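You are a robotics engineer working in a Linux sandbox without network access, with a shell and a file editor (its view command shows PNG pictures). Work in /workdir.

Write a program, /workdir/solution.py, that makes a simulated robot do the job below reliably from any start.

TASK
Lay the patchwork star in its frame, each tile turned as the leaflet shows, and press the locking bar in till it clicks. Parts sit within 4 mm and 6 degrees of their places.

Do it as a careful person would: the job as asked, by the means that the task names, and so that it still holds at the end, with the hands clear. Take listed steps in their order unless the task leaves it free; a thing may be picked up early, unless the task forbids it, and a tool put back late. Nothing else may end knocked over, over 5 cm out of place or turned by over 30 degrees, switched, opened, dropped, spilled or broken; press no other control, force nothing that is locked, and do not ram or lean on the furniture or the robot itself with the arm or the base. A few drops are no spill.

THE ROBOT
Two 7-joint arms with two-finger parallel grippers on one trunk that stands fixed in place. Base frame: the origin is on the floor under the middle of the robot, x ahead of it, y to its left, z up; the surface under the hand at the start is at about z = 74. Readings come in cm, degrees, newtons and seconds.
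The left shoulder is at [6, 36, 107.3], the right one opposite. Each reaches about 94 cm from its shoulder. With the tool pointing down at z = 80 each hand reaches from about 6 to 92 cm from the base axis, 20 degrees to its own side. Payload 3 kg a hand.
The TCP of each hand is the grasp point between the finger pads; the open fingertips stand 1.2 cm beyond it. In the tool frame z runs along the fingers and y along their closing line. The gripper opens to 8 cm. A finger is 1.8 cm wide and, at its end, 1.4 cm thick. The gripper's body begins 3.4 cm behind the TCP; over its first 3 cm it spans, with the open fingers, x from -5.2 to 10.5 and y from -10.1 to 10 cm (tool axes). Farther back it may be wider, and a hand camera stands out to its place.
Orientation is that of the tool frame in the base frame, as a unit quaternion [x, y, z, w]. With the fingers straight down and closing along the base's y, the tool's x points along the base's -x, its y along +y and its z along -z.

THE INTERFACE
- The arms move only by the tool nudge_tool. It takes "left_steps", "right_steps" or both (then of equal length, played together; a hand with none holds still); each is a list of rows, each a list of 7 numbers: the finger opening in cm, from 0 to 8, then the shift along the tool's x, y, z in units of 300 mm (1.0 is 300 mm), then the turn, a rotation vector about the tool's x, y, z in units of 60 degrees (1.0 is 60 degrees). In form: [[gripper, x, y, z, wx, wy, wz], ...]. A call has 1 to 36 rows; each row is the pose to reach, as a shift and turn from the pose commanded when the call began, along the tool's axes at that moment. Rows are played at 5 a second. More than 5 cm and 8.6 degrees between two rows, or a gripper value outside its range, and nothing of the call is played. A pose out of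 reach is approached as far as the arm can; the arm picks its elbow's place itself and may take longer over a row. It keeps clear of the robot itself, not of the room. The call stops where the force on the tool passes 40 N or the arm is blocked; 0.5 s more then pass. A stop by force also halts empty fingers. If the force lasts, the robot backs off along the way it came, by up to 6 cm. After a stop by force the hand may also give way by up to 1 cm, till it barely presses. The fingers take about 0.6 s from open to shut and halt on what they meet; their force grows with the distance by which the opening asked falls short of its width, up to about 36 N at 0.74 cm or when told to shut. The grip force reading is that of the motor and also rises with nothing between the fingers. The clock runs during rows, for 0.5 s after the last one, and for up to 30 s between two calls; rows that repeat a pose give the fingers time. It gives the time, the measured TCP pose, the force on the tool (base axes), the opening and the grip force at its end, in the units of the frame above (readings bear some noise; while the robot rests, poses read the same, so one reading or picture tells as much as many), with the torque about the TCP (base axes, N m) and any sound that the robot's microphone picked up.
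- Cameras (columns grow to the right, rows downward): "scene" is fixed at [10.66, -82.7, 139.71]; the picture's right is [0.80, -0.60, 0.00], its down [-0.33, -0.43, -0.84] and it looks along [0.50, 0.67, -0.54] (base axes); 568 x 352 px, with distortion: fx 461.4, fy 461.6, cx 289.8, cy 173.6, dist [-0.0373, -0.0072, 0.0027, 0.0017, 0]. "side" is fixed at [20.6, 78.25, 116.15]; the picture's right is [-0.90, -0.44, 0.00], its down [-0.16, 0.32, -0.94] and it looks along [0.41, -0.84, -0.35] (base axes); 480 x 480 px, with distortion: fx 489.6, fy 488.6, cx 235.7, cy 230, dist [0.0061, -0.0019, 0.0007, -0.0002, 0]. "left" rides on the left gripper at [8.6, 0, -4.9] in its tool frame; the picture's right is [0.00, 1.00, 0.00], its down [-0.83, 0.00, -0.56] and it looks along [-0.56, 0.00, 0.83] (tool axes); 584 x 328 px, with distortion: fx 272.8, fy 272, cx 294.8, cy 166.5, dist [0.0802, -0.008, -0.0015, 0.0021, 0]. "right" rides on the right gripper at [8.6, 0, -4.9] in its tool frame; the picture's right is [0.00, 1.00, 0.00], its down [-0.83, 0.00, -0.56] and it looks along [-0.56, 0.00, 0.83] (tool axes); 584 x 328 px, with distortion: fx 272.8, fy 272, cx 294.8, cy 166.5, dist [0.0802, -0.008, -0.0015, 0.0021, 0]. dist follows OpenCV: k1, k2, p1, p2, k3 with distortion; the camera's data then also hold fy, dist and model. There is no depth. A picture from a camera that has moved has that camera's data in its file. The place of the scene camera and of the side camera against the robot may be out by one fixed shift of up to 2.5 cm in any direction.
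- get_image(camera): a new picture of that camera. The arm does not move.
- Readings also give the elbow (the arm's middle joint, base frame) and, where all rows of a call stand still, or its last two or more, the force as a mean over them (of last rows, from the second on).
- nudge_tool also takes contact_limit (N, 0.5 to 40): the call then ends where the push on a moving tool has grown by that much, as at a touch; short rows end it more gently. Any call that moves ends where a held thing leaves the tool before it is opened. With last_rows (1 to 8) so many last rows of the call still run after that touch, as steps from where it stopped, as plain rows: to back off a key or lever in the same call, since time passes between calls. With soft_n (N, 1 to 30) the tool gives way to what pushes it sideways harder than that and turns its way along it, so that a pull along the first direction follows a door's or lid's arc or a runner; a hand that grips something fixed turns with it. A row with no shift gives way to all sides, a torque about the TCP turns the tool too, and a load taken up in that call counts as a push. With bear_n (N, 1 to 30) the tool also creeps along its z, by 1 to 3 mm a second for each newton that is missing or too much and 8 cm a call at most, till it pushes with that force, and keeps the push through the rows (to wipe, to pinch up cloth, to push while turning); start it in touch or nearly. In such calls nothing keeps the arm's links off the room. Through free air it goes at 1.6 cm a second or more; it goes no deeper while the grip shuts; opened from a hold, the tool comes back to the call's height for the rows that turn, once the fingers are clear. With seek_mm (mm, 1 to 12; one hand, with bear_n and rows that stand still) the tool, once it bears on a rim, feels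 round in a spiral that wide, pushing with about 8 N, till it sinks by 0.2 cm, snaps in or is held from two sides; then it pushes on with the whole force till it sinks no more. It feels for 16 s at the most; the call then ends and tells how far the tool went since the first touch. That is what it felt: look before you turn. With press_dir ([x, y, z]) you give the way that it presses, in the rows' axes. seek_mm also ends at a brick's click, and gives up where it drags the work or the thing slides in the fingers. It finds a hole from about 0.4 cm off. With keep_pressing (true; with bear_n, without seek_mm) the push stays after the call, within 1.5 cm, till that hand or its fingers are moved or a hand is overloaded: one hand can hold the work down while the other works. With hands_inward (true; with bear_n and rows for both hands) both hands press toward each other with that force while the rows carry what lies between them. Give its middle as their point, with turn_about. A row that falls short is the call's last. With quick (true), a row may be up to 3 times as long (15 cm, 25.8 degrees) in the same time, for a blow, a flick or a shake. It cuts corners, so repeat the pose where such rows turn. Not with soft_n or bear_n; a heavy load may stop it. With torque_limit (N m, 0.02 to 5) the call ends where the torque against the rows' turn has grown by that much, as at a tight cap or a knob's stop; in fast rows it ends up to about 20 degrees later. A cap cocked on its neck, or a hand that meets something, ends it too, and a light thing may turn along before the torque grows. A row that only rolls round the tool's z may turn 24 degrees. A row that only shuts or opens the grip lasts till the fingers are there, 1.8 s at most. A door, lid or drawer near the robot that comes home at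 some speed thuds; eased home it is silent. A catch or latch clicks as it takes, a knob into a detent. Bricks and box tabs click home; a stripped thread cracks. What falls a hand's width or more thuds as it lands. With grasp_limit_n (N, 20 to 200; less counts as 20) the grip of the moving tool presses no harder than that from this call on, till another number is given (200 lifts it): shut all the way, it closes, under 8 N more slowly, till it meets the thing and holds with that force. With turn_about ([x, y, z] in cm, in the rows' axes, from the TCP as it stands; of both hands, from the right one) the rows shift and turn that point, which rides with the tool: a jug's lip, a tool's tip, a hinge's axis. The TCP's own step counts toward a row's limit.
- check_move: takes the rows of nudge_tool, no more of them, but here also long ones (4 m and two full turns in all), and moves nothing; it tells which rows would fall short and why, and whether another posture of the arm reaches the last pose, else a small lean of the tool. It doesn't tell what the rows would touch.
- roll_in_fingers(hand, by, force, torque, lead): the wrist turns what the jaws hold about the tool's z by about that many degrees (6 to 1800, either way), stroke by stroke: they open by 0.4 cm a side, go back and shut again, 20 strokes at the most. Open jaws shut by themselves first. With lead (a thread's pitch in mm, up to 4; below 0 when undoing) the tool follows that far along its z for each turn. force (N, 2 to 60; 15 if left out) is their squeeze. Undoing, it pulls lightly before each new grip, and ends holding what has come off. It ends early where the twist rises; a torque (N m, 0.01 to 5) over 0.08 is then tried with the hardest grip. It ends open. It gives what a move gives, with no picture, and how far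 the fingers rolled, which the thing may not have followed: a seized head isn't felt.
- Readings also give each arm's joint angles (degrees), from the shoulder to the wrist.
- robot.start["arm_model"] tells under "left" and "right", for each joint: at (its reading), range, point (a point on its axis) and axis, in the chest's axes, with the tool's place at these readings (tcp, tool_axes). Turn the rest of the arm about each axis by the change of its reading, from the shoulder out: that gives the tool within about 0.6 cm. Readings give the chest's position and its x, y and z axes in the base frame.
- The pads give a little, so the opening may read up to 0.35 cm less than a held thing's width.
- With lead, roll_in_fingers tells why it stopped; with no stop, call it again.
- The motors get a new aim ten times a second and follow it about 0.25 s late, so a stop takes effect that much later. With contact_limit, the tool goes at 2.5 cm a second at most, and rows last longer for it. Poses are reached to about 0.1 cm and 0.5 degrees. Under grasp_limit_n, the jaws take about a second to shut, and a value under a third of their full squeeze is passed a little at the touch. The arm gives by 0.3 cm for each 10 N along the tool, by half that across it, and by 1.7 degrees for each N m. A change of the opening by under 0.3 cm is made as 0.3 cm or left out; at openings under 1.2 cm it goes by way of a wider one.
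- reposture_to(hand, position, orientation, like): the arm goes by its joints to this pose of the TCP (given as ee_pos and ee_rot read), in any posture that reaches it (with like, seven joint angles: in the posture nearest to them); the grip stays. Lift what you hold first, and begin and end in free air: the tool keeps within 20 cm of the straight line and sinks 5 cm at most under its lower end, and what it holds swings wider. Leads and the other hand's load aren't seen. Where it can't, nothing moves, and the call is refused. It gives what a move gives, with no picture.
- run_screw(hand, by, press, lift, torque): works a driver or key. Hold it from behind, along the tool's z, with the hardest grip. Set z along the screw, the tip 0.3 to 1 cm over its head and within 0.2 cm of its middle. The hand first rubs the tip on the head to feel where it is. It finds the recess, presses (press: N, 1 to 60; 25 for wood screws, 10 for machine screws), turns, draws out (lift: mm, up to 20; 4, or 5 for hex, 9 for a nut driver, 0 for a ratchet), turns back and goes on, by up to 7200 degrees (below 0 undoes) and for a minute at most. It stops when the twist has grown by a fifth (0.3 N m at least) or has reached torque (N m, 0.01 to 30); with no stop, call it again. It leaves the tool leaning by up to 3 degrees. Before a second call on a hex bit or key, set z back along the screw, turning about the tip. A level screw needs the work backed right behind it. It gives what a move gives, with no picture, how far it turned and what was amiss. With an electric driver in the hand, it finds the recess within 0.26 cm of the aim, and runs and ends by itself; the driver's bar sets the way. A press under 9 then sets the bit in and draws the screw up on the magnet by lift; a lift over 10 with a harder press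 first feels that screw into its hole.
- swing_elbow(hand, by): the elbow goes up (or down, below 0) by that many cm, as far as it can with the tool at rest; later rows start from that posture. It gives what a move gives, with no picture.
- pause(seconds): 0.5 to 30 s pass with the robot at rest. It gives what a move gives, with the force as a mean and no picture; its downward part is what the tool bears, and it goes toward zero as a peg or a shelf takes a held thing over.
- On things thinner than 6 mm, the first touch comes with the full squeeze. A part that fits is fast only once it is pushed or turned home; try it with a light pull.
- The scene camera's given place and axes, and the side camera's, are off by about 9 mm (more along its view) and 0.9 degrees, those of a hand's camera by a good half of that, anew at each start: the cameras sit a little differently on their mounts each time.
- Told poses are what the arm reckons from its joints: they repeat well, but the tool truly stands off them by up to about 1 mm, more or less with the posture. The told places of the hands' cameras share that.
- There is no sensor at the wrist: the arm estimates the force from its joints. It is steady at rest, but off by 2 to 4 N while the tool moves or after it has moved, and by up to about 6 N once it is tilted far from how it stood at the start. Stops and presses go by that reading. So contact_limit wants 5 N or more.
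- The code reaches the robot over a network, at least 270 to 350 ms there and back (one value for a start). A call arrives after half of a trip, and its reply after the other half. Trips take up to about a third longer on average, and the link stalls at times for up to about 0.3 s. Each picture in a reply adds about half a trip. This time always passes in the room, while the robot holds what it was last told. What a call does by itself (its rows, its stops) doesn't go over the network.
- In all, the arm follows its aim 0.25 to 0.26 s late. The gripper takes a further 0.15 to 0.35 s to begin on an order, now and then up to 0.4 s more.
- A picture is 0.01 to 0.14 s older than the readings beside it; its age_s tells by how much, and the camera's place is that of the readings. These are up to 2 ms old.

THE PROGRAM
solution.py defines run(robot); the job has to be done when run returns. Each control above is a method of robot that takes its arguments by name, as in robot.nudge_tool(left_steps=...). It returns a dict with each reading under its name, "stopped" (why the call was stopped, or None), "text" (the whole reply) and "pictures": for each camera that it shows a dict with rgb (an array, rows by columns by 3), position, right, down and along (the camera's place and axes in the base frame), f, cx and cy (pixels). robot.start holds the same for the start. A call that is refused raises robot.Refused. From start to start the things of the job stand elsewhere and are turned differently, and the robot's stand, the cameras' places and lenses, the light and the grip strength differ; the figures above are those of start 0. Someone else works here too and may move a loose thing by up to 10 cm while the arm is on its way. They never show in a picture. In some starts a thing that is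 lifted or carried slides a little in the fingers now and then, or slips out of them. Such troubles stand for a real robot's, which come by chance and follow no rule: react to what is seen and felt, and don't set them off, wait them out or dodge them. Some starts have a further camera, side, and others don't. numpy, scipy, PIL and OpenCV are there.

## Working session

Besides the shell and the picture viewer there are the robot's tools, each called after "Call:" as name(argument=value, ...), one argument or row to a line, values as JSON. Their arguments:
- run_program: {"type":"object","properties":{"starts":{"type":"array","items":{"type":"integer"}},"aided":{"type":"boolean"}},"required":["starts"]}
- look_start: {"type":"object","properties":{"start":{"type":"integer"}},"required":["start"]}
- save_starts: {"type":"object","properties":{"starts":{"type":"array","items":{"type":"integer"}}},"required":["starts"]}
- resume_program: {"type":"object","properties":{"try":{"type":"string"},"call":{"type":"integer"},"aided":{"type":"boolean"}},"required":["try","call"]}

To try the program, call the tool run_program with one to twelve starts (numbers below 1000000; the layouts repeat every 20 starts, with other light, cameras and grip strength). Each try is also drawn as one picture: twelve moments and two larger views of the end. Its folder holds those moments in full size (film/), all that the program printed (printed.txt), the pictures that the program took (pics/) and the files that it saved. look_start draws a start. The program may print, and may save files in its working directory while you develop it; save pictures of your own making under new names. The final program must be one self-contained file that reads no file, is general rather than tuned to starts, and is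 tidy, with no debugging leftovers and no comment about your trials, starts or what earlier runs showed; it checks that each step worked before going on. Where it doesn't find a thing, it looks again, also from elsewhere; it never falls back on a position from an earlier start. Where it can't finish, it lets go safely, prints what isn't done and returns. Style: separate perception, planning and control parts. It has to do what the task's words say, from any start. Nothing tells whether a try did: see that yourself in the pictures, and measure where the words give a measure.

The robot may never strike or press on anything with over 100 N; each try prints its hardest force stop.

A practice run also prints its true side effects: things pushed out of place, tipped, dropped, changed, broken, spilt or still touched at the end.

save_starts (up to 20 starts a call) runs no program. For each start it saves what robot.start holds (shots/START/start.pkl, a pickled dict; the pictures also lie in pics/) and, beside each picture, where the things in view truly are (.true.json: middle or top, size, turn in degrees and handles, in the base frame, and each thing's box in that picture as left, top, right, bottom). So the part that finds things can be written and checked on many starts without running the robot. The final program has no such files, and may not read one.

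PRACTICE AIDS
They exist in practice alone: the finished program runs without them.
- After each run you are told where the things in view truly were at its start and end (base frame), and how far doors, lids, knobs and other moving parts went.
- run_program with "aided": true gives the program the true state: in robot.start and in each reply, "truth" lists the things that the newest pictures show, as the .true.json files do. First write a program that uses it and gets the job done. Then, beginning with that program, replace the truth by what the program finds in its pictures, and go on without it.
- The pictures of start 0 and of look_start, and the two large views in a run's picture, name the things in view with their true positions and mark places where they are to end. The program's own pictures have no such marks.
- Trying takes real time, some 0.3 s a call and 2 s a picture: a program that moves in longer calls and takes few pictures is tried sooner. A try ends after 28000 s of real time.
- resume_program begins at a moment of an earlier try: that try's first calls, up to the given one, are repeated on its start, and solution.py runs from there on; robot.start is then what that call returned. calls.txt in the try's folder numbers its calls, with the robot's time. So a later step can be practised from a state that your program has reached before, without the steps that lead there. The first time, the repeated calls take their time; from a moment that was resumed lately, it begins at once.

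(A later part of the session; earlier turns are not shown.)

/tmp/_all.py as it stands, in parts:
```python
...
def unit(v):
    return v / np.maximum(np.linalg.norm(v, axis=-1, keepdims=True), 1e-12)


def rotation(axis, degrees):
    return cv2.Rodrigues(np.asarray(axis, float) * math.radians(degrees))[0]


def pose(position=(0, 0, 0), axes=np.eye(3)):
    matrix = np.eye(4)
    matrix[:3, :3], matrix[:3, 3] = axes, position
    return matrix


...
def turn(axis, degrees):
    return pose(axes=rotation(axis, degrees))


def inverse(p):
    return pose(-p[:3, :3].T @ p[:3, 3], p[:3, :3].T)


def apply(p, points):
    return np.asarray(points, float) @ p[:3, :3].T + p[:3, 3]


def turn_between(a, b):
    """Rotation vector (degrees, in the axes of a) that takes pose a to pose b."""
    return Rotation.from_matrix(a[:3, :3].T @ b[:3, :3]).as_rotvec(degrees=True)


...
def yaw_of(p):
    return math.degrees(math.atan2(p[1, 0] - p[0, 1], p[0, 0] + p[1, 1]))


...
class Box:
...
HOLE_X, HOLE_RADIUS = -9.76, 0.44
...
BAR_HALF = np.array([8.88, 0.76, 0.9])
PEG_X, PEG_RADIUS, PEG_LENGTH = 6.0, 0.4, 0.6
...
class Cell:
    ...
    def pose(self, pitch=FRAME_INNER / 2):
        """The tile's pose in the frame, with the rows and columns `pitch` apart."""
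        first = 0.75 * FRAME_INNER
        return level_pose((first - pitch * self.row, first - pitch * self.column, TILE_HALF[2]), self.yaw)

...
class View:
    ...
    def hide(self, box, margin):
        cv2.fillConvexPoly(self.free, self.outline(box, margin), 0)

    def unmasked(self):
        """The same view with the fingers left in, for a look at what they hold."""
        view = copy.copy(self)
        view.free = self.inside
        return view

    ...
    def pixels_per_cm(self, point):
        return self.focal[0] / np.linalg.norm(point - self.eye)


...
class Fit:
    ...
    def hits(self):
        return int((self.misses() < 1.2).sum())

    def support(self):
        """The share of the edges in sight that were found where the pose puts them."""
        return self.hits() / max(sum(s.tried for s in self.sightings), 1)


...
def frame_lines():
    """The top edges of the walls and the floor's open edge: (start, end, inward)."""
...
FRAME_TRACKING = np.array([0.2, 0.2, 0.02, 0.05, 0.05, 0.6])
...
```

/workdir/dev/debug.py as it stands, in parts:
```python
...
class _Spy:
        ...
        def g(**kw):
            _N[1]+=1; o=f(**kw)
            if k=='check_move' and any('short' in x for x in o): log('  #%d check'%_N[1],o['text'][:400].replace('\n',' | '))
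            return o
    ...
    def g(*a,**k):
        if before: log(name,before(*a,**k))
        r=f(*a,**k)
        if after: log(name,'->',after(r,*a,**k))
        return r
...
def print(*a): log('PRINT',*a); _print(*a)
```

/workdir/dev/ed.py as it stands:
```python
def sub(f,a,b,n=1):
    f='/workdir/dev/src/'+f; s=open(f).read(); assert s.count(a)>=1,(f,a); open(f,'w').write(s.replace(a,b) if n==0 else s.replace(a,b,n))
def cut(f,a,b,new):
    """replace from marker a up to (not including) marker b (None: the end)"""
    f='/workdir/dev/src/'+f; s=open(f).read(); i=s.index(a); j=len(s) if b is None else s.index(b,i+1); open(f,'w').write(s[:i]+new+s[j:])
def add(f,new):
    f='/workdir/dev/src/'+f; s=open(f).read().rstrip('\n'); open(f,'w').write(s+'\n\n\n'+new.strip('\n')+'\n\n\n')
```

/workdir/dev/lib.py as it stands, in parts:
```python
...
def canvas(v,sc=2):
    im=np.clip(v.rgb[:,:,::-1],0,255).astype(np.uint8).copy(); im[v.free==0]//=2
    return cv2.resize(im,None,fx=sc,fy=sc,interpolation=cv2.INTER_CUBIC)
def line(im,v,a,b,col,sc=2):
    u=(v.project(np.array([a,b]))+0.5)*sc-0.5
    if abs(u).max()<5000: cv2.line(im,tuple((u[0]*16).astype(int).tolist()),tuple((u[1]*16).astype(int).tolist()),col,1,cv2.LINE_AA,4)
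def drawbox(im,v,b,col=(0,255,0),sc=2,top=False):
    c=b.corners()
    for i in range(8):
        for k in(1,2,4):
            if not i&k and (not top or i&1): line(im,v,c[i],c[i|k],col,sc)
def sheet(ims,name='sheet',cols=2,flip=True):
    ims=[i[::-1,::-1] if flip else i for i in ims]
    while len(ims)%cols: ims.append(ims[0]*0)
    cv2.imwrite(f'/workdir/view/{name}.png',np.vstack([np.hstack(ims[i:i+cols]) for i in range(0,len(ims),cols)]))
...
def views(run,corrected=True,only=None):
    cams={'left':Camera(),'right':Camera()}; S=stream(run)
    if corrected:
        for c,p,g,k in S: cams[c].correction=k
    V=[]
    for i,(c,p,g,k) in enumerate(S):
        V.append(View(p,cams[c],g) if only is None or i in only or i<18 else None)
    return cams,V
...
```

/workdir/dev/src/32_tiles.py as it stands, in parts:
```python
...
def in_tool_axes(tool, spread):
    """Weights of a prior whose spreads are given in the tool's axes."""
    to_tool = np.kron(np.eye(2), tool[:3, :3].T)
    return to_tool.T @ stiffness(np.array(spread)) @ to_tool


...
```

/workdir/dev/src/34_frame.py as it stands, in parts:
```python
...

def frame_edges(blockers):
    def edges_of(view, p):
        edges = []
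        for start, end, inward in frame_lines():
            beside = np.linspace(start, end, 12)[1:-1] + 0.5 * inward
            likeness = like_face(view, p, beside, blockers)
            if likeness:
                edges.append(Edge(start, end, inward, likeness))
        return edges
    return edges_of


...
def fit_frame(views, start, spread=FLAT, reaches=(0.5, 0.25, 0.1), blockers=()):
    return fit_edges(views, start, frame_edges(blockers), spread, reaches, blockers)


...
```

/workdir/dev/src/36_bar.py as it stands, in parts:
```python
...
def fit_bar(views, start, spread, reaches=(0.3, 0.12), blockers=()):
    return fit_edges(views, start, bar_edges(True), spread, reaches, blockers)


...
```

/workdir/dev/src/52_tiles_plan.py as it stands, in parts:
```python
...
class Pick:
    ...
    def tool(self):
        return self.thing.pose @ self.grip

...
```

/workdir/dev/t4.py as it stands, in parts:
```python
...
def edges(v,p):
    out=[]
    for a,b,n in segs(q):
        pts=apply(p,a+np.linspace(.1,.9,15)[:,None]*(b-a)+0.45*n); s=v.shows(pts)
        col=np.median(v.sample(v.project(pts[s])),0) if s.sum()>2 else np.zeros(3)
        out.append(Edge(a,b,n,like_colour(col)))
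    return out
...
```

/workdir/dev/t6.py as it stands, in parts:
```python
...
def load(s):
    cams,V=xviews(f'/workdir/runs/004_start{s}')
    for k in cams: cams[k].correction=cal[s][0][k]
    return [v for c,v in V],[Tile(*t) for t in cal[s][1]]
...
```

Call:
run_program(
  starts=[1,6,9,14,16,19],
)

```text
start 1: the program ran to its end; ended at 197 s after 102 calls; force stops 0; side effects: pw bar is still touched; picture: runs/009_start1/film.png
truly, at the start (base frame, cm): plain tile middle [46.7, 26.2, 75.8], turned 54.0 degrees; star point tile middle [62.5, 13.3, 75.9], turned 1.0 degrees; star point tile middle [70.7, -36.7, 75.9], turned -94.0 degrees; plain tile middle [55.8, 13.3, 75.9], turned 8.0 degrees; star point tile middle [62.0, 21.1, 75.9], turned 3.0 degrees; pinwheel tile middle [46.0, -17.7, 75.6], turned 16.0 degrees; pinwheel tile middle [79.2, 25.0, 75.5], turned -132.0 degrees; star point tile middle [70.9, -20.9, 75.9], turned -4.0 degrees; star point tile middle [60.7, 36.9, 75.9], turned -117.0 degrees; pinwheel tile middle [69.4, 37.9, 75.9], turned -104.0 degrees; pinwheel tile middle [62.1, -37.0, 75.9], turned -176.0 degrees; star point tile middle [64.3, -20.0, 75.9], turned 119.0 degrees; plain tile middle [72.7, -28.4, 75.9], turned -164.0 degrees; star point tile middle [68.3, 29.4, 75.9], turned 34.0 degrees; star point tile middle [63.8, -29.7, 75.9], turned 141.0 degrees; plain tile middle [54.6, -34.3, 75.9], turned -17.0 degrees
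truly, at the end (base frame, cm): plain tile middle [46.7, 26.2, 75.8], turned 54.0 degrees; star point tile middle [62.5, 13.3, 75.9], turned 1.0 degrees; star point tile middle [70.7, -36.7, 75.9], turned -94.0 degrees; plain tile middle [55.8, 13.3, 75.9], turned 8.0 degrees; star point tile middle [62.0, 21.1, 75.9], turned 3.0 degrees; pinwheel tile middle [46.0, -17.7, 75.6], turned 16.0 degrees; pinwheel tile middle [79.2, 25.0, 75.5], turned -132.0 degrees; star point tile middle [70.9, -20.9, 75.9], turned -4.0 degrees; star point tile middle [60.7, 36.9, 75.9], turned -117.0 degrees; pinwheel tile middle [69.4, 37.9, 75.9], turned -104.0 degrees; pinwheel tile middle [62.1, -37.0, 75.9], turned -176.0 degrees; star point tile middle [64.3, -20.0, 75.9], turned 119.0 degrees; plain tile middle [72.7, -28.4, 75.9], turned -164.0 degrees; star point tile middle [68.3, 29.4, 75.9], turned 34.0 degrees; star point tile middle [63.8, -29.7, 75.9], turned 141.0 degrees; plain tile middle [54.6, -34.3, 75.9], turned -17.0 degrees
handover 17 0.5483870967741935 [ 0.14 -0.15  0.23] [0.35 1.92 0.91]

start 6: the program ran to its end; ended at 201 s after 102 calls; force stops 0; side effects: pw bar is still touched; picture: runs/009_start6/film.png
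truly, at the start (base frame, cm): plain tile middle [49.0, 0.2, 74.9], turned 158.0 degrees; star point tile middle [67.5, 8.3, 75.9], turned 1.0 degrees; star point tile middle [82.6, -42.5, 75.8], turned 118.0 degrees; plain tile middle [60.9, 6.1, 75.9], turned 44.0 degrees; star point tile middle [73.5, 30.7, 75.9], turned 66.0 degrees; pinwheel tile middle [50.4, -35.4, 75.5], turned 66.0 degrees; pinwheel tile middle [69.4, 22.8, 75.9], turned -60.0 degrees; star point tile middle [75.9, -25.9, 75.9], turned -4.0 degrees; star point tile middle [69.5, 15.1, 75.9], turned 16.0 degrees; pinwheel tile middle [77.1, 13.0, 75.9], turned 10.0 degrees; pinwheel tile middle [67.1, -42.0, 75.9], turned -176.0 degrees; star point tile middle [67.2, -25.9, 75.9], turned 175.0 degrees; plain tile middle [77.8, -33.1, 75.9], turned 66.0 degrees; star point tile middle [76.7, 20.2, 75.9], turned -9.0 degrees; star point tile middle [65.7, -35.6, 75.9], turned -86.0 degrees; plain tile middle [55.3, -46.5, 75.9], turned -71.0 degrees
truly, at the end (base frame, cm): plain tile middle [49.0, 0.2, 74.9], turned 158.0 degrees; star point tile middle [67.5, 8.3, 75.9], turned 1.0 degrees; star point tile middle [82.6, -42.5, 75.8], turned 118.0 degrees; plain tile middle [60.9, 6.1, 75.9], turned 44.0 degrees; star point tile middle [73.5, 30.7, 75.9], turned 66.0 degrees; pinwheel tile middle [50.4, -35.4, 75.5], turned 66.0 degrees; pinwheel tile middle [69.4, 22.8, 75.9], turned -60.0 degrees; star point tile middle [75.9, -25.9, 75.9], turned -4.0 degrees; star point tile middle [69.5, 15.1, 75.9], turned 16.0 degrees; pinwheel tile middle [77.1, 13.0, 75.9], turned 10.0 degrees; pinwheel tile middle [67.1, -42.0, 75.9], turned -176.0 degrees; star point tile middle [67.2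, -25.9, 75.9], turned 175.0 degrees; plain tile middle [77.8, -33.1, 75.9], turned 66.0 degrees; star point tile middle [76.7, 20.2, 75.9], turned -9.0 degrees; star point tile middle [65.7, -35.6, 75.9], turned -86.0 degrees; plain tile middle [55.3, -46.5, 75.9], turned -71.0 degrees
handover 28 0.9032258064516129 [0.12 0.12 0.17] [0.15 0.86 0.14]

start 9: the program ran to its end; ended at 167 s after 82 calls; force stops 0; side effects: none; picture: runs/009_start9/film.png
truly, at the start (base frame, cm): plain tile middle [50.6, -14.9, 75.5], turned 171.0 degrees; star point tile middle [66.7, 13.8, 75.9], turned -28.0 degrees; star point tile middle [65.7, -34.7, 75.9], turned 18.0 degrees; plain tile middle [58.4, 19.0, 75.9], turned 148.0 degrees; star point tile middle [69.1, 32.7, 75.9], turned -112.0 degrees; pinwheel tile middle [58.4, -40.9, 75.9], turned -57.0 degrees; pinwheel tile middle [78.7, 33.8, 75.9], turned 180.0 degrees; star point tile middle [75.9, -25.9, 75.9], turned -4.0 degrees; star point tile middle [84.8, 22.7, 75.4], turned -7.0 degrees; pinwheel tile middle [76.2, 15.3, 75.9], turned 126.0 degrees; pinwheel tile middle [65.9, -43.1, 75.9], turned -78.0 degrees; star point tile middle [67.2, -25.9, 75.9], turned 175.0 degrees; plain tile middle [82.8, -34.5, 75.8], turned -119.0 degrees; star point tile middle [65.5, 6.5, 75.9], turned -9.0 degrees; star point tile middle [75.2, -32.5, 75.9], turned 82.0 degrees; plain tile middle [56.1, -26.2, 75.9], turned 83.0 degrees
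truly, at the end (base frame, cm): plain tile middle [50.6, -14.9, 75.5], turned 171.0 degrees; star point tile middle [66.7, 13.8, 75.9], turned -28.0 degrees; star point tile middle [65.7, -34.7, 75.9], turned 18.0 degrees; plain tile middle [58.4, 19.0, 75.9], turned 148.0 degrees; star point tile middle [69.1, 32.7, 75.9], turned -112.0 degrees; pinwheel tile middle [58.4, -40.9, 75.9], turned -57.0 degrees; pinwheel tile middle [78.7, 33.8, 75.9], turned 180.0 degrees; star point tile middle [75.9, -25.9, 75.9], turned -4.0 degrees; star point tile middle [84.8, 22.7, 75.4], turned -7.0 degrees; pinwheel tile middle [76.2, 15.3, 75.9], turned 126.0 degrees; pinwheel tile middle [65.9, -43.1, 75.9], turned -78.0 degrees; star point tile middle [67.2, -25.9, 75.9], turned 175.0 degrees; plain tile middle [82.8, -34.5, 75.8], turned -119.0 degrees; star point tile middle [65.5, 6.5, 75.9], turned -9.0 degrees; star point tile middle [75.2, -32.5, 75.9], turned 82.0 degrees; plain tile middle [56.1, -26.2, 75.9], turned 83.0 degrees
EXC ^^^^^^^^^^^^^^^^^^^^^^^^^^^^^^^^^^^^^
  File "solution.py", line 2147, in carry
    self.check_hold(arm, held)
    ~~~~~~~~~~~~~~~^^^^^^^^^^^
  File "solution.py", line 2143, in check_hold
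    raise Setback("the bar slipped out of the fingers")
<run_path>.Setback: the bar slipped out of the fingers

start 14: the program ran to its end; ended at 190 s after 102 calls; force stops 0; side effects: pw bar is still touched; picture: runs/009_start14/film.png
truly, at the start (base frame, cm): plain tile middle [45.8, 23.9, 75.5], turned -175.0 degrees; star point tile middle [57.9, 29.0, 75.9], turned -15.0 degrees; star point tile middle [78.4, -37.4, 75.6], turned 172.0 degrees; plain tile middle [46.4, -1.5, 75.6], turned 108.0 degrees; star point tile middle [66.3, 17.6, 75.9], turned 171.0 degrees; pinwheel tile middle [50.5, -28.3, 75.9], turned 156.0 degrees; pinwheel tile middle [66.7, 37.1, 75.9], turned 12.0 degrees; star point tile middle [72.7, -18.7, 75.9], turned -23.0 degrees; star point tile middle [74.7, 20.7, 75.9], turned 9.0 degrees; pinwheel tile middle [59.2, 37.0, 75.9], turned -16.0 degrees; pinwheel tile middle [69.1, -27.2, 75.9], turned 92.0 degrees; star point tile middle [61.4, -20.1, 75.9], turned -167.0 degrees; plain tile middle [69.2, -37.0, 75.9], turned 128.0 degrees; star point tile middle [74.2, 29.1, 75.9], turned -107.0 degrees; star point tile middle [75.5, -29.2, 75.9], turned 3.0 degrees; plain tile middle [51.8, -19.7, 75.9], turned 55.0 degrees
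truly, at the end (base frame, cm): plain tile middle [45.8, 23.9, 75.5], turned -175.0 degrees; star point tile middle [57.9, 29.0, 75.9], turned -15.0 degrees; star point tile middle [78.4, -37.4, 75.6], turned 172.0 degrees; plain tile middle [46.4, -1.5, 75.6], turned 108.0 degrees; star point tile middle [66.3, 17.6, 75.9], turned 171.0 degrees; pinwheel tile middle [50.5, -28.3, 75.9], turned 156.0 degrees; pinwheel tile middle [66.7, 37.1, 75.9], turned 12.0 degrees; star point tile middle [72.7, -18.7, 75.9], turned -23.0 degrees; star point tile middle [74.7, 20.7, 75.9], turned 9.0 degrees; pinwheel tile middle [59.2, 37.0, 75.9], turned -16.0 degrees; pinwheel tile middle [69.1, -27.2, 75.9], turned 92.0 degrees; star point tile middle [61.4, -20.1, 75.9], turned -167.0 degrees; plain tile middle [69.2, -37.0, 75.9], turned 128.0 degrees; star point tile middle [74.2, 29.1, 75.9], turned -107.0 degrees; star point tile middle [75.5, -29.2, 75.9], turned 3.0 degrees; plain tile middle [51.8, -19.7, 75.9], turned 55.0 degrees
handover 29 0.9354838709677419 [-0.07 -0.12  0.12] [ 0.55 -0.35  1.33]

start 16: the program ran to its end; ended at 151 s after 75 calls; force stops 0; side effects: none; picture: runs/009_start16/film.png
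truly, at the start (base frame, cm): plain tile middle [56.3, -8.7, 75.6], turned -18.0 degrees; star point tile middle [73.4, 18.9, 75.9], turned 51.0 degrees; star point tile middle [75.6, -41.5, 75.9], turned -38.0 degrees; plain tile middle [56.0, 6.8, 75.6], turned 139.0 degrees; star point tile middle [81.2, 18.0, 75.9], turned -147.0 degrees; pinwheel tile middle [64.4, -34.4, 75.9], turned -164.0 degrees; pinwheel tile middle [77.0, 43.1, 75.9], turned -60.0 degrees; star point tile middle [80.9, -15.9, 75.9], turned -4.0 degrees; star point tile middle [80.6, 26.2, 75.9], turned -4.0 degrees; pinwheel tile middle [86.5, 42.2, 75.9], turned -111.0 degrees; pinwheel tile middle [72.1, -32.0, 75.9], turned -176.0 degrees; star point tile middle [72.2, -15.9, 75.9], turned 175.0 degrees; plain tile middle [79.2, -26.4, 75.9], turned -129.0 degrees; star point tile middle [77.6, 35.1, 75.9], turned 27.0 degrees; star point tile middle [72.4, -23.9, 75.9], turned 3.0 degrees; plain tile middle [58.7, 16.7, 75.9], turned -22.0 degrees
truly, at the end (base frame, cm): plain tile middle [56.3, -8.7, 75.6], turned -18.0 degrees; star point tile middle [73.4, 18.9, 75.9], turned 51.0 degrees; star point tile middle [75.6, -41.5, 75.9], turned -38.0 degrees; plain tile middle [56.0, 6.8, 75.6], turned 139.0 degrees; star point tile middle [81.2, 18.0, 75.9], turned -147.0 degrees; pinwheel tile middle [64.4, -34.4, 75.9], turned -164.0 degrees; pinwheel tile middle [77.0, 43.1, 75.9], turned -60.0 degrees; star point tile middle [80.9, -15.9, 75.9], turned -4.0 degrees; star point tile middle [80.6, 26.2, 75.9], turned -4.0 degrees; pinwheel tile middle [86.5, 42.2, 75.9], turned -111.0 degrees; pinwheel tile middle [72.1, -32.0, 75.9], turned -176.0 degrees; star point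 tile middle [72.2, -15.9, 75.9], turned 175.0 degrees; plain tile middle [79.2, -26.4, 75.9], turned -129.0 degrees; star point tile middle [77.6, 35.1, 75.9], turned 27.0 degrees; star point tile middle [72.4, -23.9, 75.9], turned 3.0 degrees; plain tile middle [58.7, 16.7, 75.9], turned -22.0 degrees
EXC ake()
                       ~~~~~~^^
  File "solution.py", line 2112, in take
    pick = self.place.approach(picks, self.failed)
  File "solution.py", line 2224, in g
    r=f(*a,**k)
  File "solution.py", line 1820, in approach
    raise Lost("no grip was found")
<run_path>.Lost: no grip was found

start 19: the program ran to its end; ended at 197 s after 102 calls; force stops 0; side effects: pw bar is still touched; picture: runs/009_start19/film.png
truly, at the start (base frame, cm): plain tile middle [43.9, 24.3, 74.9], turned 147.0 degrees; star point tile middle [60.5, 17.2, 75.9], turned 178.0 degrees; star point tile middle [76.4, -33.1, 75.9], turned -84.0 degrees; plain tile middle [52.8, 34.3, 75.9], turned -30.0 degrees; star point tile middle [62.0, 26.1, 75.9], turned 3.0 degrees; pinwheel tile middle [52.4, -38.4, 75.9], turned -113.0 degrees; pinwheel tile middle [69.9, 17.3, 75.9], turned -87.0 degrees; star point tile middle [70.9, -15.9, 75.9], turned -4.0 degrees; star point tile middle [79.3, 31.2, 75.4], turned -99.0 degrees; pinwheel tile middle [68.6, 23.3, 75.9], turned 84.0 degrees; pinwheel tile middle [62.1, -32.0, 75.9], turned -176.0 degrees; star point tile middle [62.2, -15.9, 75.9], turned 175.0 degrees; plain tile middle [70.9, -23.8, 75.9], turned -178.0 degrees; star point tile middle [71.2, 32.2, 75.9], turned -61.0 degrees; star point tile middle [60.1, -24.5, 75.9], turned 69.0 degrees; plain tile middle [49.9, -16.3, 75.9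], turned 174.0 degrees
truly, at the end (base frame, cm): plain tile middle [43.9, 24.3, 74.9], turned 147.0 degrees; star point tile middle [60.5, 17.2, 75.9], turned 178.0 degrees; star point tile middle [76.4, -33.1, 75.9], turned -84.0 degrees; plain tile middle [52.8, 34.3, 75.9], turned -30.0 degrees; star point tile middle [62.0, 26.1, 75.9], turned 3.0 degrees; pinwheel tile middle [52.4, -38.4, 75.9], turned -113.0 degrees; pinwheel tile middle [69.9, 17.3, 75.9], turned -87.0 degrees; star point tile middle [70.9, -15.9, 75.9], turned -4.0 degrees; star point tile middle [79.3, 31.2, 75.4], turned -99.0 degrees; pinwheel tile middle [68.6, 23.3, 75.9], turned 84.0 degrees; pinwheel tile middle [62.1, -32.0, 75.9], turned -176.0 degrees; star point tile middle [62.2, -15.9, 75.9], turned 175.0 degrees; plain tile middle [70.9, -23.8, 75.9], turned -178.0 degrees; star point tile middle [71.2, 32.2, 75.9], turned -61.0 degrees; star point tile middle [60.1, -24.5, 75.9], turned 69.0 degrees; plain tile middle [49.9, -16.3, 75.9], turned 174.0 degrees
handover 30 0.9375 [ 0.09 -0.04  0.01] [ 0.71 -0.36  0.21]
```

```bash
cd /workdir; for s in 1 19 9 16; do echo == $s; sed -n '/^survey/,$p' runs/009_start$s/log.txt | tail -n +3 | cut -c1-215 | grep -v "^ *File\|^    "; done
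```

```text
== 1
  #64 131s l (45.00 45.00 103.96 y0 t0) e [-0.03 -0.02  0.03] 0.3 F [ 0.6 -1.9 -1.6] gap 8.00/8.0 q7 -26/-13  
  #66 134s r (73.09 -46.44 85.45 y-64 t8) e [-0.02  0.03 -0.06] 0.3 F [-1.1  1.3  1.6] gap 8.00/8.0 q7 77/-57  
  #67 pic 18 right
  #69 139s r (74.12 -47.26 89.10 y26 t10) e [-0.02  0.03 -0.01] 0.3 F [-0.8  0.4  2.4] gap 8.00/8.0 q7 -16/35  
  #70 pic 19 right
  #72 143s r (74.15 -48.57 85.45 y116 t8) e [ 0.03 -0.02  0.02] 0.3 F [-2.   0.   2.4] gap 8.00/8.0 q7 -106/128  
  #73 pic 20 right
find_bar -> True [ 73.62 -47.47  75.71] z-axis [-0.45  0.88  0.15] x-axis [0.89 0.44 0.09]
  #75 154s r (66.43 -51.39 80.26 y26 t6) e [-0.04 -0.01 -0.02] 0.2 F [-0.7  1.4  1. ] gap 3.25/3.2 q7 -20/44  
approach -> right bar (73.62 -47.47 75.71 y22.0 t81.3) cost 10.4 open 3.2 grip [-7.75 -0.76  0.07]
  #76 pic 21 right
  #77 156s r (66.47 -51.42 80.04 y27 t8) e [ 0.03 -0.04  0.06] 0.3 F [-0.4  0.5  0.9] gap 3.25/3.2 q7 -21/45  
  #78 159s r (66.78 -50.87 75.59 y27 t8) e [-0.07 -0.02 -0.02] 0.4 F [-0.1  0.1  1.2] gap 3.25/3.2 q7 -19/44  
  #79 160s r (66.78 -50.87 75.59 y27 t8) e [-0.08 -0.02 -0.03] 0.2 F [-0.5  0.2  0.9] gap 1.74/0.6 q7 -19/45  
  #80 162s r (66.78 -50.87 79.61 y27 t8) e [-0.07 -0.04  0.04] 0.3 F [-1.1  1.4  0.1] gap 1.74/0.6 q7 -20/44  
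  #83 168s r (48.62 -24.71 84.29 y-0 t45) e [-0.   -0.06 -0.01] 0.2 F [-1.1  0.1  1.2] gap 1.74/0.6 q7 -4/11  
  #86 176s l (59.37 -16.96 90.97 y180 t45) e [-0.04 -0.    0.04] 0.3 F [-0.9  1.7  0.1] gap 3.43/3.4 q7 -162/-154  
  #88 177s l (59.37 -19.78 88.14 y180 t45) e [-0.06 -0.03 -0.04] 0.3 F [-1.1  0.8  0.7] gap 3.43/3.4 q7 -161/-154  
  #89 pic 22 left
PRINT handover 17 0.5483870967741935 [ 0.14 -0.15  0.23] [0.35 1.92 0.91]
  #90 180s l (59.63 -21.61 86.53 y-180 t45) e [-0.04 -0.03 -0.07] 0.2 F [-1.   0.   0.7] gap 3.43/3.4 q7 -160/-154  
  #91 182s l (59.56 -23.01 85.10 y-180 t45) e [-0.04 -0.01 -0.04] 0.2 F [-0.1  0.2  1.6] gap 3.43/3.4 q7 -159/-154  
  #92 183s l (59.56 -23.01 85.10 y-180 t45) e [-0.01  0.   -0.01] 0.2 F [-0.4  0.3  1.9] gap 1.46/0.6 q7 -159/-154  
  #93 185s r (48.62 -24.71 84.29 y-0 t45) e [-0.    0.02 -0.01] 0.2 F [-1.1  0.   0.3] gap 3.44/3.4 q7 -4/11  
  #94 187s r (48.62 -28.24 87.83 y-0 t45) e [-0.01 -0.03 -0.03] 0.2 F [-2.4  1.   0.7] gap 3.44/3.4 q7 -4/11  
  #96 190s r (45.00 -45.00 103.96 y0 t0) e [ 0.   -0.06 -0.05] 0.2 F [0.1 1.  0.5] gap 7.99/8.0 q7 13/13  
  #98 194s l (50.55 -1.18 80.36 y-90 t0) e [-0.07  0.03 -0.03] 0.2 F [ 1.6 -2.8 -0.4] gap 1.46/0.6 q7 -56/-50  
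  #99 pic 23 left
  #101 196s l (52.55 -1.18 80.16 y-90 t0) e [-0.06  0.04  0.  ] 0.2 F [-0.8 -0.3 -0.7] gap 1.46/0.6 q7 -57/-51  
  #102 pic 24 left
== 19
  #64 131s l (45.00 45.00 103.99 y0 t0) e [-0.08 -0.03 -0.01] 0.2 F [ 0.4 -1.6  1.3] gap 7.99/8.0 q7 -26/-13  
  #66 135s r (66.83 -43.59 84.66 y-94 t8) e [-0.03  0.02 -0.04] 0.2 F [ 2.3  0.1 -1.2] gap 7.99/8.0 q7 112/-91  
  #67 pic 18 right
  #69 140s r (70.74 -45.09 87.71 y-4 t25) e [-0.    0.03 -0.03] 0.2 F [-0.2 -0.6  0.3] gap 7.99/8.0 q7 12/4  
  #70 pic 19 right
  #72 144s r (66.65 -45.96 84.66 y86 t8) e [ 0.02 -0.04  0.02] 0.3 F [ 0.5  0.4 -1. ] gap 7.99/8.0 q7 -67/98  
  #73 pic 20 right
find_bar -> True [ 66.74 -44.76  74.91] z-axis [-0.   -0.01 -1.  ] x-axis [ 1.   -0.07 -0.  ]
  #75 154s r (74.47 -45.27 80.31 y176 t1) e [ 0.03  0.   -0.03] 0.2 F [ 1.1 -0.6 -0.2] gap 2.81/2.8 q7 -152/183  
approach -> right bar (66.74 -44.76 74.91 y-6.6 t179.3) cost 7.5 open 2.8 grip [ 7.75 -0.   -0.9 ]
  #76 pic 21 right
  #77 156s r (74.41 -45.28 80.27 y175 t1) e [ 0.09 -0.    0.03] 0.3 F [ 1.2 -0.4 -0.2] gap 2.81/2.8 q7 -151/183  
  #78 159s r (74.40 -45.33 75.77 y175 t1) e [ 0.03 -0.02  0.03] 0.3 F [1.5 1.2 0.7] gap 2.81/2.8 q7 -151/183  
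  #79 161s r (74.40 -45.33 75.77 y175 t1) e [ 0.03 -0.02  0.04] 0.3 F [1.2 1.1 0.6] gap 1.48/0.6 q7 -151/183  
  #80 163s r (74.40 -45.33 80.68 y175 t1) e [-0.   -0.01  0.04] 0.3 F [ 0.8 -0.3 -2.5] gap 1.48/0.6 q7 -152/183  
  #83 167s r (64.04 -19.92 92.79 y-180 t90) e [ 0.01 -0.05  0.05] 0.1 F [-0.9 -3.5  1.4] gap 1.48/0.6 q7 -193/194  
  #85 172s l (54.79 -8.82 92.79 y0 t90) e [ 0.05  0.02 -0.  ] 0.2 F [-0.6  0.6  2.9] gap 3.37/3.4 q7 -68/-17  
  #87 173s l (54.79 -12.82 92.79 y0 t90) e [-0.03 -0.04 -0.01] 0.3 F [-0.6  0.4  2.2] gap 3.37/3.4 q7 -69/-17  
  #88 pic 22 left
PRINT handover 30 0.9375 [ 0.09 -0.04  0.01] [ 0.71 -0.36  0.21]
  #89 175s l (54.87 -15.36 92.95 y1 t89) e [-0.03 -0.01 -0.01] 0.4 F [-0.8 -1.1  1.5] gap 3.37/3.4 q7 -68/-16  
  #90 177s l (54.88 -17.36 92.92 y1 t89) e [-0.04 -0.02 -0.01] 0.4 F [-1.8 -0.3  0. ] gap 3.37/3.4 q7 -68/-16  
  #91 178s l (54.88 -17.36 92.92 y1 t89) e [-0.03 -0.02 -0.01] 0.4 F [-1.7 -0.3  0.1] gap 1.44/0.6 q7 -68/-16  
  #92 180s r (64.04 -19.92 92.79 y-180 t90) e [ 0.02 -0.03  0.02] 0.2 F [-1.2 -1.9  0.4] gap 3.37/3.4 q7 -192/194  
  #93 182s r (64.04 -24.92 92.79 y-180 t90) e [-0.03 -0.01 -0.03] 0.2 F [-0.5 -2.   2.5] gap 3.37/3.4 q7 -195/194  
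  #96 190s r (45.00 -45.00 103.99 y0 t0) e [-0.03 -0.04 -0.04] 0.2 F [ 1.7 -0.4  1.3] gap 7.99/8.0 q7 8/13  
  #98 195s l (50.53 2.48 80.39 y-90 t0) e [ 0.07 -0.01  0.01] 0.1 F [-0.6 -2.   1.7] gap 1.44/0.6 q7 -57/-53  
  #99 pic 23 left
  #101 197s l (52.53 2.48 80.19 y-90 t0) e [-0.05  0.01 -0.03] 0.1 F [-0.4 -1.   1.8] gap 1.44/0.6 q7 -58/-54  
  #102 pic 24 left
== 9
  #64 131s l (45.00 45.00 103.92 y0 t0) e [-0.08  0.02 -0.05] 0.4 F [ 0.2 -0.4  0.8] gap 8.01/8.0 q7 -24/-13  
  #66 135s r (69.50 -47.82 86.44 y-90 t8) e [-0.01 -0.01 -0.  ] 0.3 F [0.2 0.5 0.7] gap 8.01/8.0 q7 103/-82  
  #67 pic 18 right
  #69 140s r (73.51 -49.01 89.49 y-0 t25) e [-0.   -0.   -0.01] 0.4 F [1.2 0.7 0.7] gap 8.01/8.0 q7 3/11  
  #70 pic 19 right
  #72 145s r (69.50 -50.20 86.44 y90 t8) e [ 0.03  0.01 -0.  ] 0.2 F [ 0.9 -0.3  0.1] gap 8.01/8.0 q7 -77/105  
  #73 pic 20 right
find_bar -> True [ 69.46 -49.    76.72] z-axis [0.   0.01 1.  ] x-axis [ 1.  0. -0.]
  #75 155s r (70.96 -48.93 82.92 y-180 t1) e [0.05 0.02 0.03] 0.3 F [0.1 0.8 1.7] gap 2.86/2.8 q7 -157/191  
approach -> right bar (69.46 -49.00 76.72 y0.1 t0.6) cost 0.0 open 2.8 grip [1.5 0.  1.7]
  #76 pic 21 right
  #77 157s r (70.83 -49.03 83.12 y-180 t1) e [0.03 0.02 0.05] 0.3 F [-0.8 -0.5  0.6] gap 2.86/2.8 q7 -157/191  
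  #78 161s r (70.92 -49.01 78.63 y-180 t1) e [0.06 0.03 0.01] 0.3 F [0.6 0.5 0.3] gap 2.86/2.8 q7 -156/191  
  #79 162s r (70.92 -49.01 78.63 y-180 t1) e [0.06 0.03 0.02] 0.3 F [0.6 0.5 0.4] gap 1.45/0.6 q7 -156/191  
  #80 164s r (70.92 -49.01 81.45 y-180 t1) e [-0.01  0.    0.03] 0.3 F [-0.2 -0.5  0.3] gap 1.45/0.6 q7 -157/191  
  #82 167s r (55.59 -10.55 80.32 y90 t0) e [ 10.93 -27.51   0.89] 63.9 F [-0.2 -1.   0.8] gap 0.51/0.6 q7 -117/156 stopped in row 7 (right hand): the held thing left the tool; the commanded pose is now the measured 
Traceback (most recent call last):
<run_path>.Setback: the bar slipped out of the fingers

== 16
  #64 130s l (45.00 45.00 103.99 y0 t0) e [ 0.    0.04 -0.03] 0.2 F [ 0.5 -2.   0.7] gap 8.01/8.0 q7 -27/-13  
  #67 137s r (85.64 -36.47 85.56 y-174 t5) e [-0.02  0.04 -0.07] 0.4 F [-0.8 -0.7  1.5] gap 8.01/8.0 q7 -175/187  
  #68 pic 18 right
  #71 147s r (84.59 -32.86 88.58 y-59 t10) e [ 0.02  0.02 -0.07] 0.3 F [-0.1 -0.8  0.6] gap 8.01/8.0 q7 64/-64  
  #72 pic 19 right
  #74 151s r (85.50 -36.49 85.54 y6 t8) e [ 0.02 -0.02 -0.08] 0.2 F [-0.4 -0.5  1.1] gap 8.01/8.0 q7 -5/6  
  #75 pic 20 right
find_bar -> True [ 86.66 -36.35  75.76] z-axis [-0.99 -0.11 -0.04] x-axis [ 0.11 -0.99  0.  ]
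Traceback (most recent call last):
<run_path>.Lost: no grip was found
```

View /workdir/runs/009_start1/film.png

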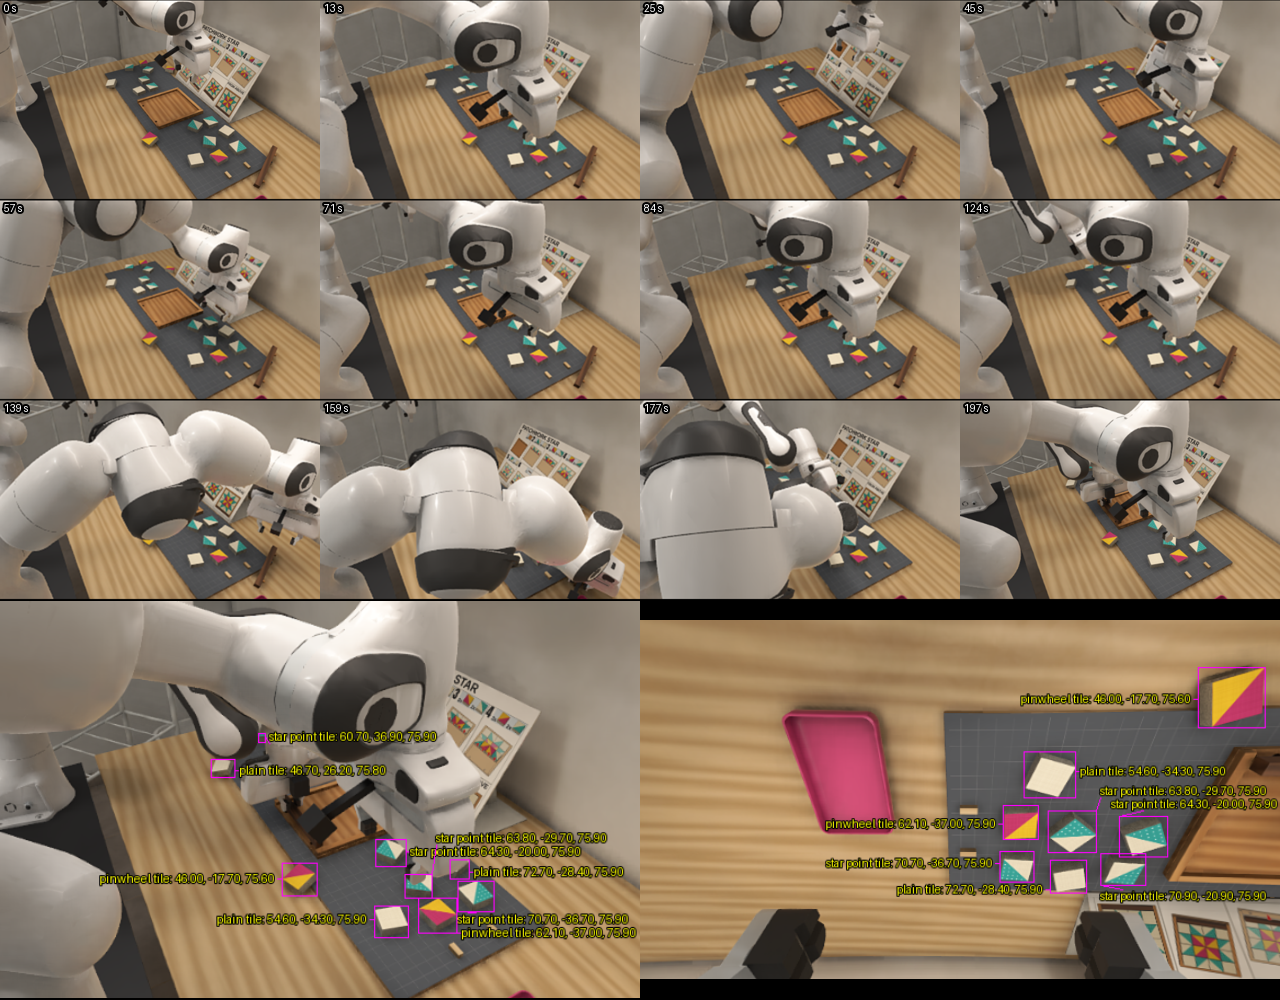

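```bash
cd /workdir/dev; cat > t18.py <<'E'
from lib import *
ims=[]
for s in (1,6,19):
    run=f'/workdir/runs/009_start{s}'; cams,V=views(run); F,held,side,seat=pickle.load(open(run+'/st.pk','rb'))
    for n in (22,23,24):
        v=V[n].unmasked(); im=canvas(v,2)
        if n>22:
            drawbox(im,v,Box(v.tool@held,BAR_HALF))
            for a,b,_ in frame_lines(): line(im,v,apply(F,a),apply(F,b),(255,255,0))
            for y in(-6,6):
                P=apply(F,[(HOLE_X+HOLE_RADIUS*np.cos(t),y+HOLE_RADIUS*np.sin(t),0) for t in np.linspace(0,6.283,13)])
                for a,b in zip(P,P[1:]): line(im,v,a,b,(0,255,255))
        ims.append(im[:,330:830])
sheet(ims,cols=3)
E
python3 t18.py
```

```text
(no output)
```

View /workdir/view/sheet.png

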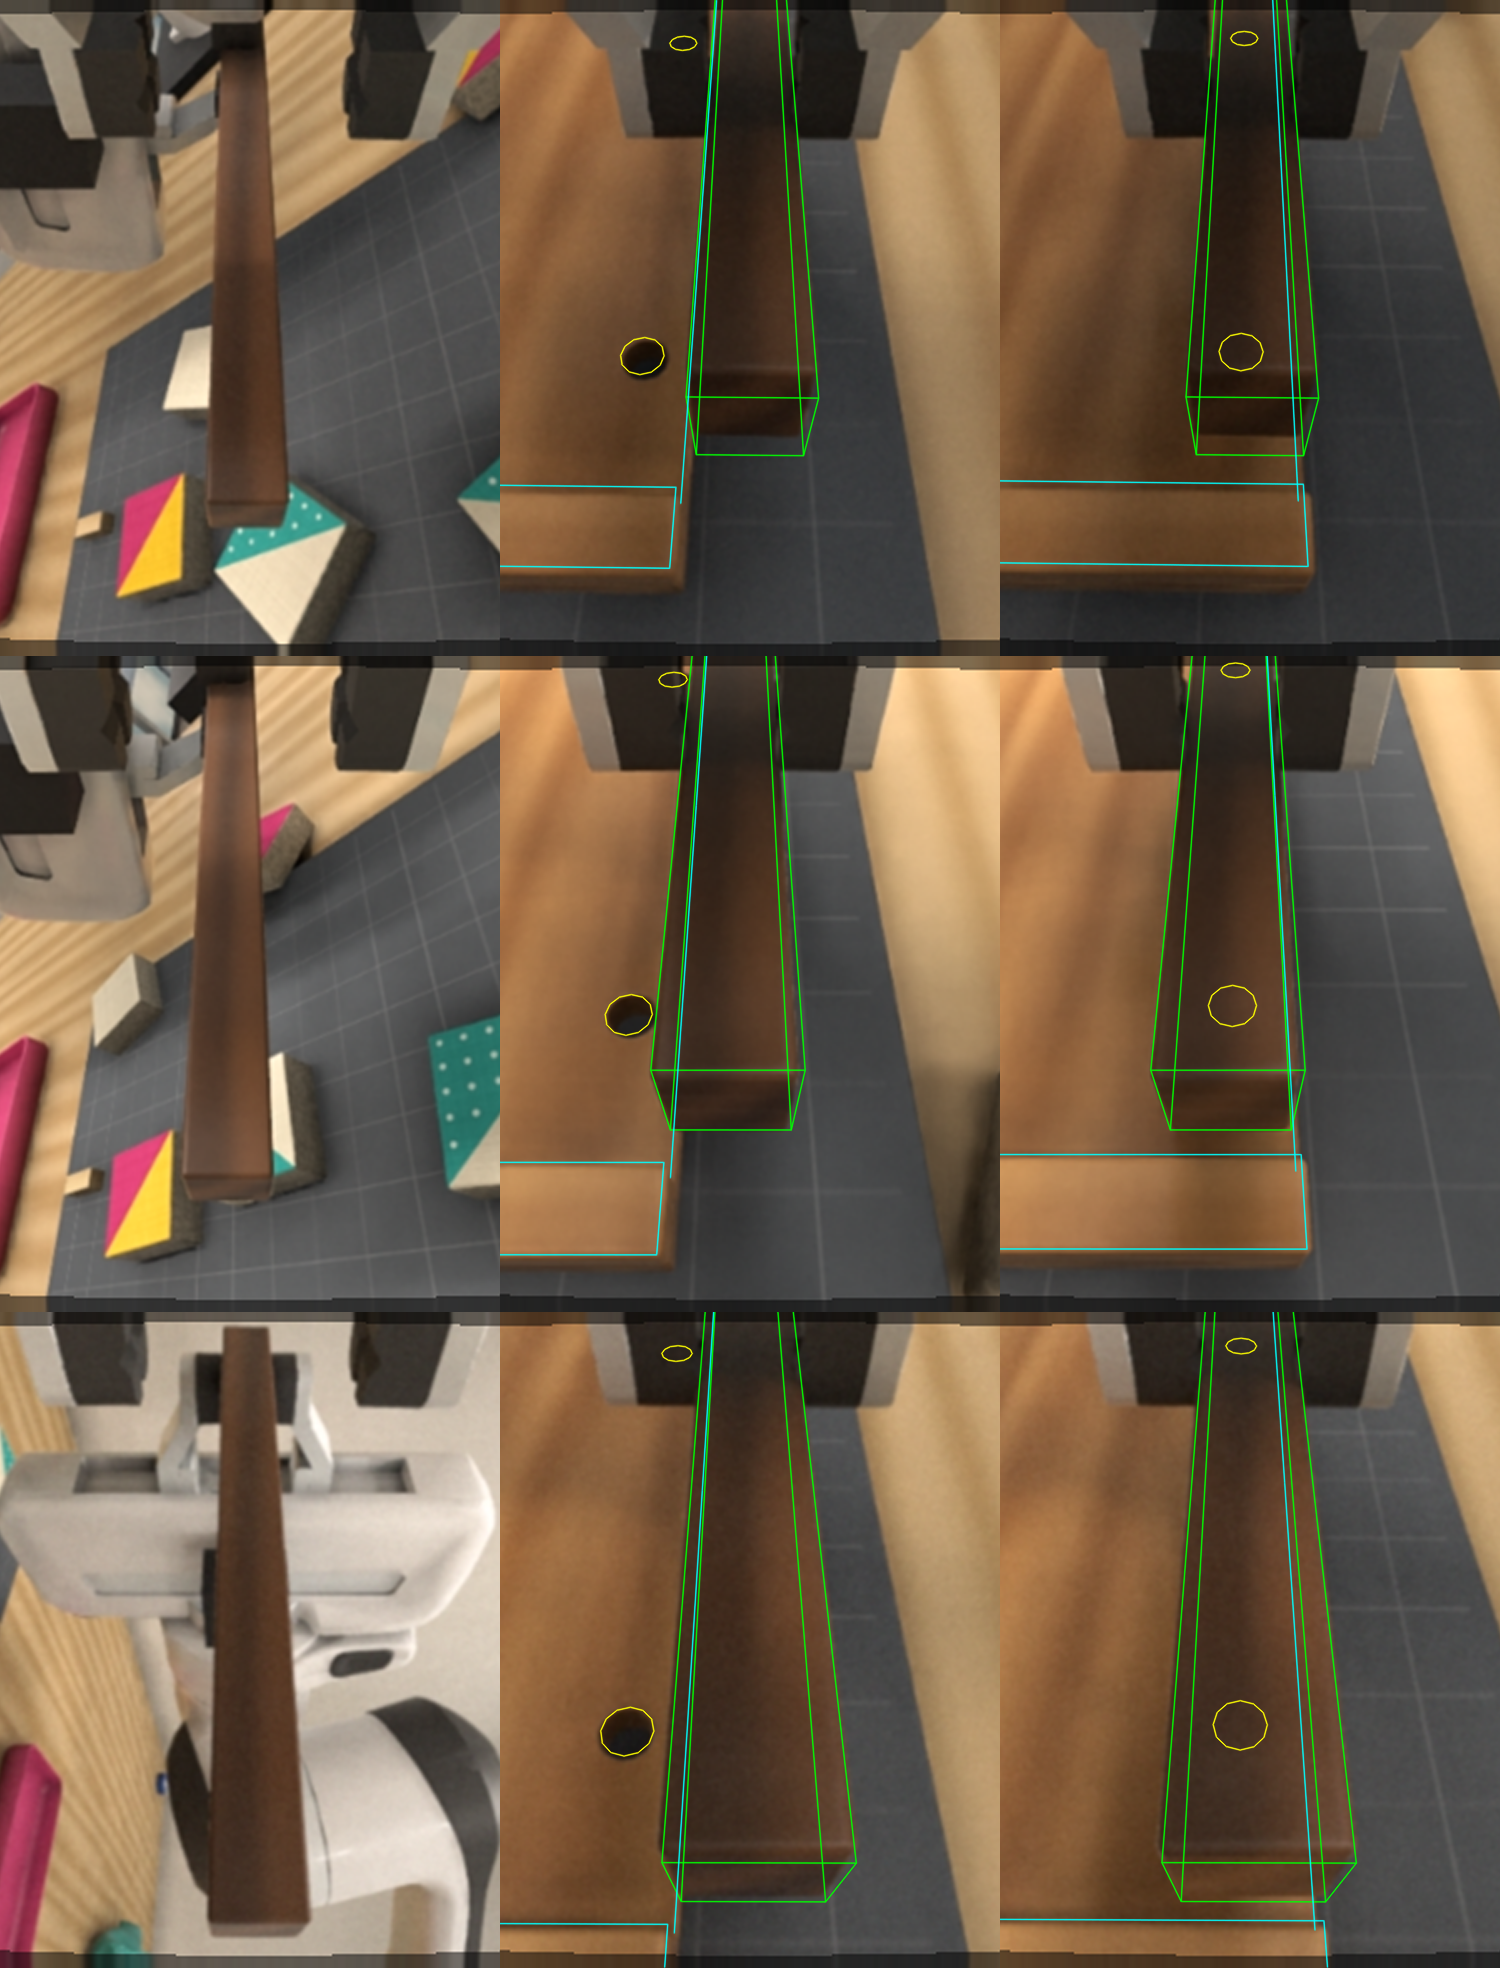

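```bash
cd /workdir/dev; python3 - <<'E'
from ed import *
sub('34_frame.py','def frame_edges','''def hole_lines(y):
    """A hole's rim as a ring of short edges."""
    ring = [(HOLE_X, y, 0) + 1.04 * HOLE_RADIUS * rotation(Z, angle) @ X for angle in range(0, 361, 45)]
    return [(a, b, unit((a + b) / 2 - (HOLE_X, y, 0))) for a, b in zip(ring, ring[1:])]


def frame_edges''')
sub('34_frame.py','''        edges = []
        for start, end, inward in frame_lines():
            beside = np.linspace(start, end, 12)[1:-1] + 0.5 * inward
''','''        edges, lines = [], frame_lines()
        for y in (-PEG_X, PEG_X):
            if view.pixels_per_cm(apply(p, (HOLE_X, y, 0))) > 22:
                lines += hole_lines(y)
        for start, end, inward in lines:
            beside = np.linspace(start, end, 12)[1:-1] + 0.4 * inward
''')
add('36_bar.py','''
def fit_held_bar(view, expected, spread=(0.5, 0.1, 0.15, 0.3, 2.0, 0.7)):
    """The bar's fit between the fingers, starting from its expected pose in the tool."""
    weights = in_tool_axes(view.tool, spread)
    starts = [view.tool @ turn(Y, swung) @ expected for swung in (0, -5, 5)]
    return max((fit_bar([view], start, weights, (0.5, 0.25, 0.1)) for start in starts), key=Fit.hits)
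''')
E
cat > t19.py <<'E'
from lib import *
ims=[]
for s in (1,6,14,19):
    run=f'/workdir/runs/009_start{s}'; cams,V=views(run); F,held,side,seat=pickle.load(open(run+'/st.pk','rb'))
    for n in (23,24):
        v=V[n]; f=fit_held_bar(v,held); h=inverse(v.tool)@f.pose
        print(s,n,held[:3,3],(h-held)[:3,3],turn_between(held,h),f.hits(),'%.2f'%f.support())
        im=canvas(v.unmasked(),3); drawbox(im,v,Box(f.pose,BAR_HALF),sc=3)
        v.hide(Box(f.pose,BAR_HALF),0.1); g=fit_frame([v],F,FRAME_TRACKING,(.3,.12)); print('    frame',g.pose[:3,3],'%.2f'%yaw_of(g.pose),g.hits(),'%.2f'%g.support())
        for a,b,_ in frame_lines()+hole_lines(6)+hole_lines(-6): line(im,v,apply(g.pose,a),apply(g.pose,b),(255,255,0),3)
        if n==23: ims.append(im[:700,650:1250])
sheet(ims,cols=2)
E
python3 t19.py
```

```text
1 23 [-3.   0.   1.7] [-0.3  -0.07  0.13] [-0.5  -0.94 -0.7 ] 17 0.94
    frame [62.19 -4.14 75.78] -0.51 29 0.91
1 24 [-3.   0.   1.7] [-0.31 -0.07  0.16] [-0.45 -1.01 -0.61] 18 1.00
    frame [62.22 -4.04 75.75] 0.18 10 1.00
6 23 [-3.   0.   1.7] [-0.07 -0.02  0.05] [-0.12 -1.87 -0.38] 17 0.94
    frame [67.41 -8.94 75.82] 0.47 30 0.94
6 24 [-3.   0.   1.7] [-0.07  0.02  0.37] [-0.13  1.21 -0.03] 17 0.94
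    frame [67.35 -8.99 75.8 ] 0.13 10 1.00
14 23 [-3.   0.   1.7] [ 0.03 -0.01  0.15] [-0.17  0.08 -0.54] 18 1.00
    frame [62.38 -3.97 75.81] 0.31 32 1.00
14 24 [-3.   0.   1.7] [ 0.04 -0.03  0.04] [-0.04  0.54 -0.59] 18 1.00
    frame [62.31 -4.02 75.79] 0.06 10 1.00
19 23 [-1.5  0.   1.7] [-0.05 -0.01  0.23] [-0.02  3.27 -0.15] 16 0.80
    frame [62.3   1.01 75.82] -0.17 24 1.00
19 24 [-1.5  0.   1.7] [-0.03 -0.02 -0.18] [ 0.01 -0.62 -0.29] 17 0.85
    frame [62.28  0.98 75.79] 0.02 1 1.00
```

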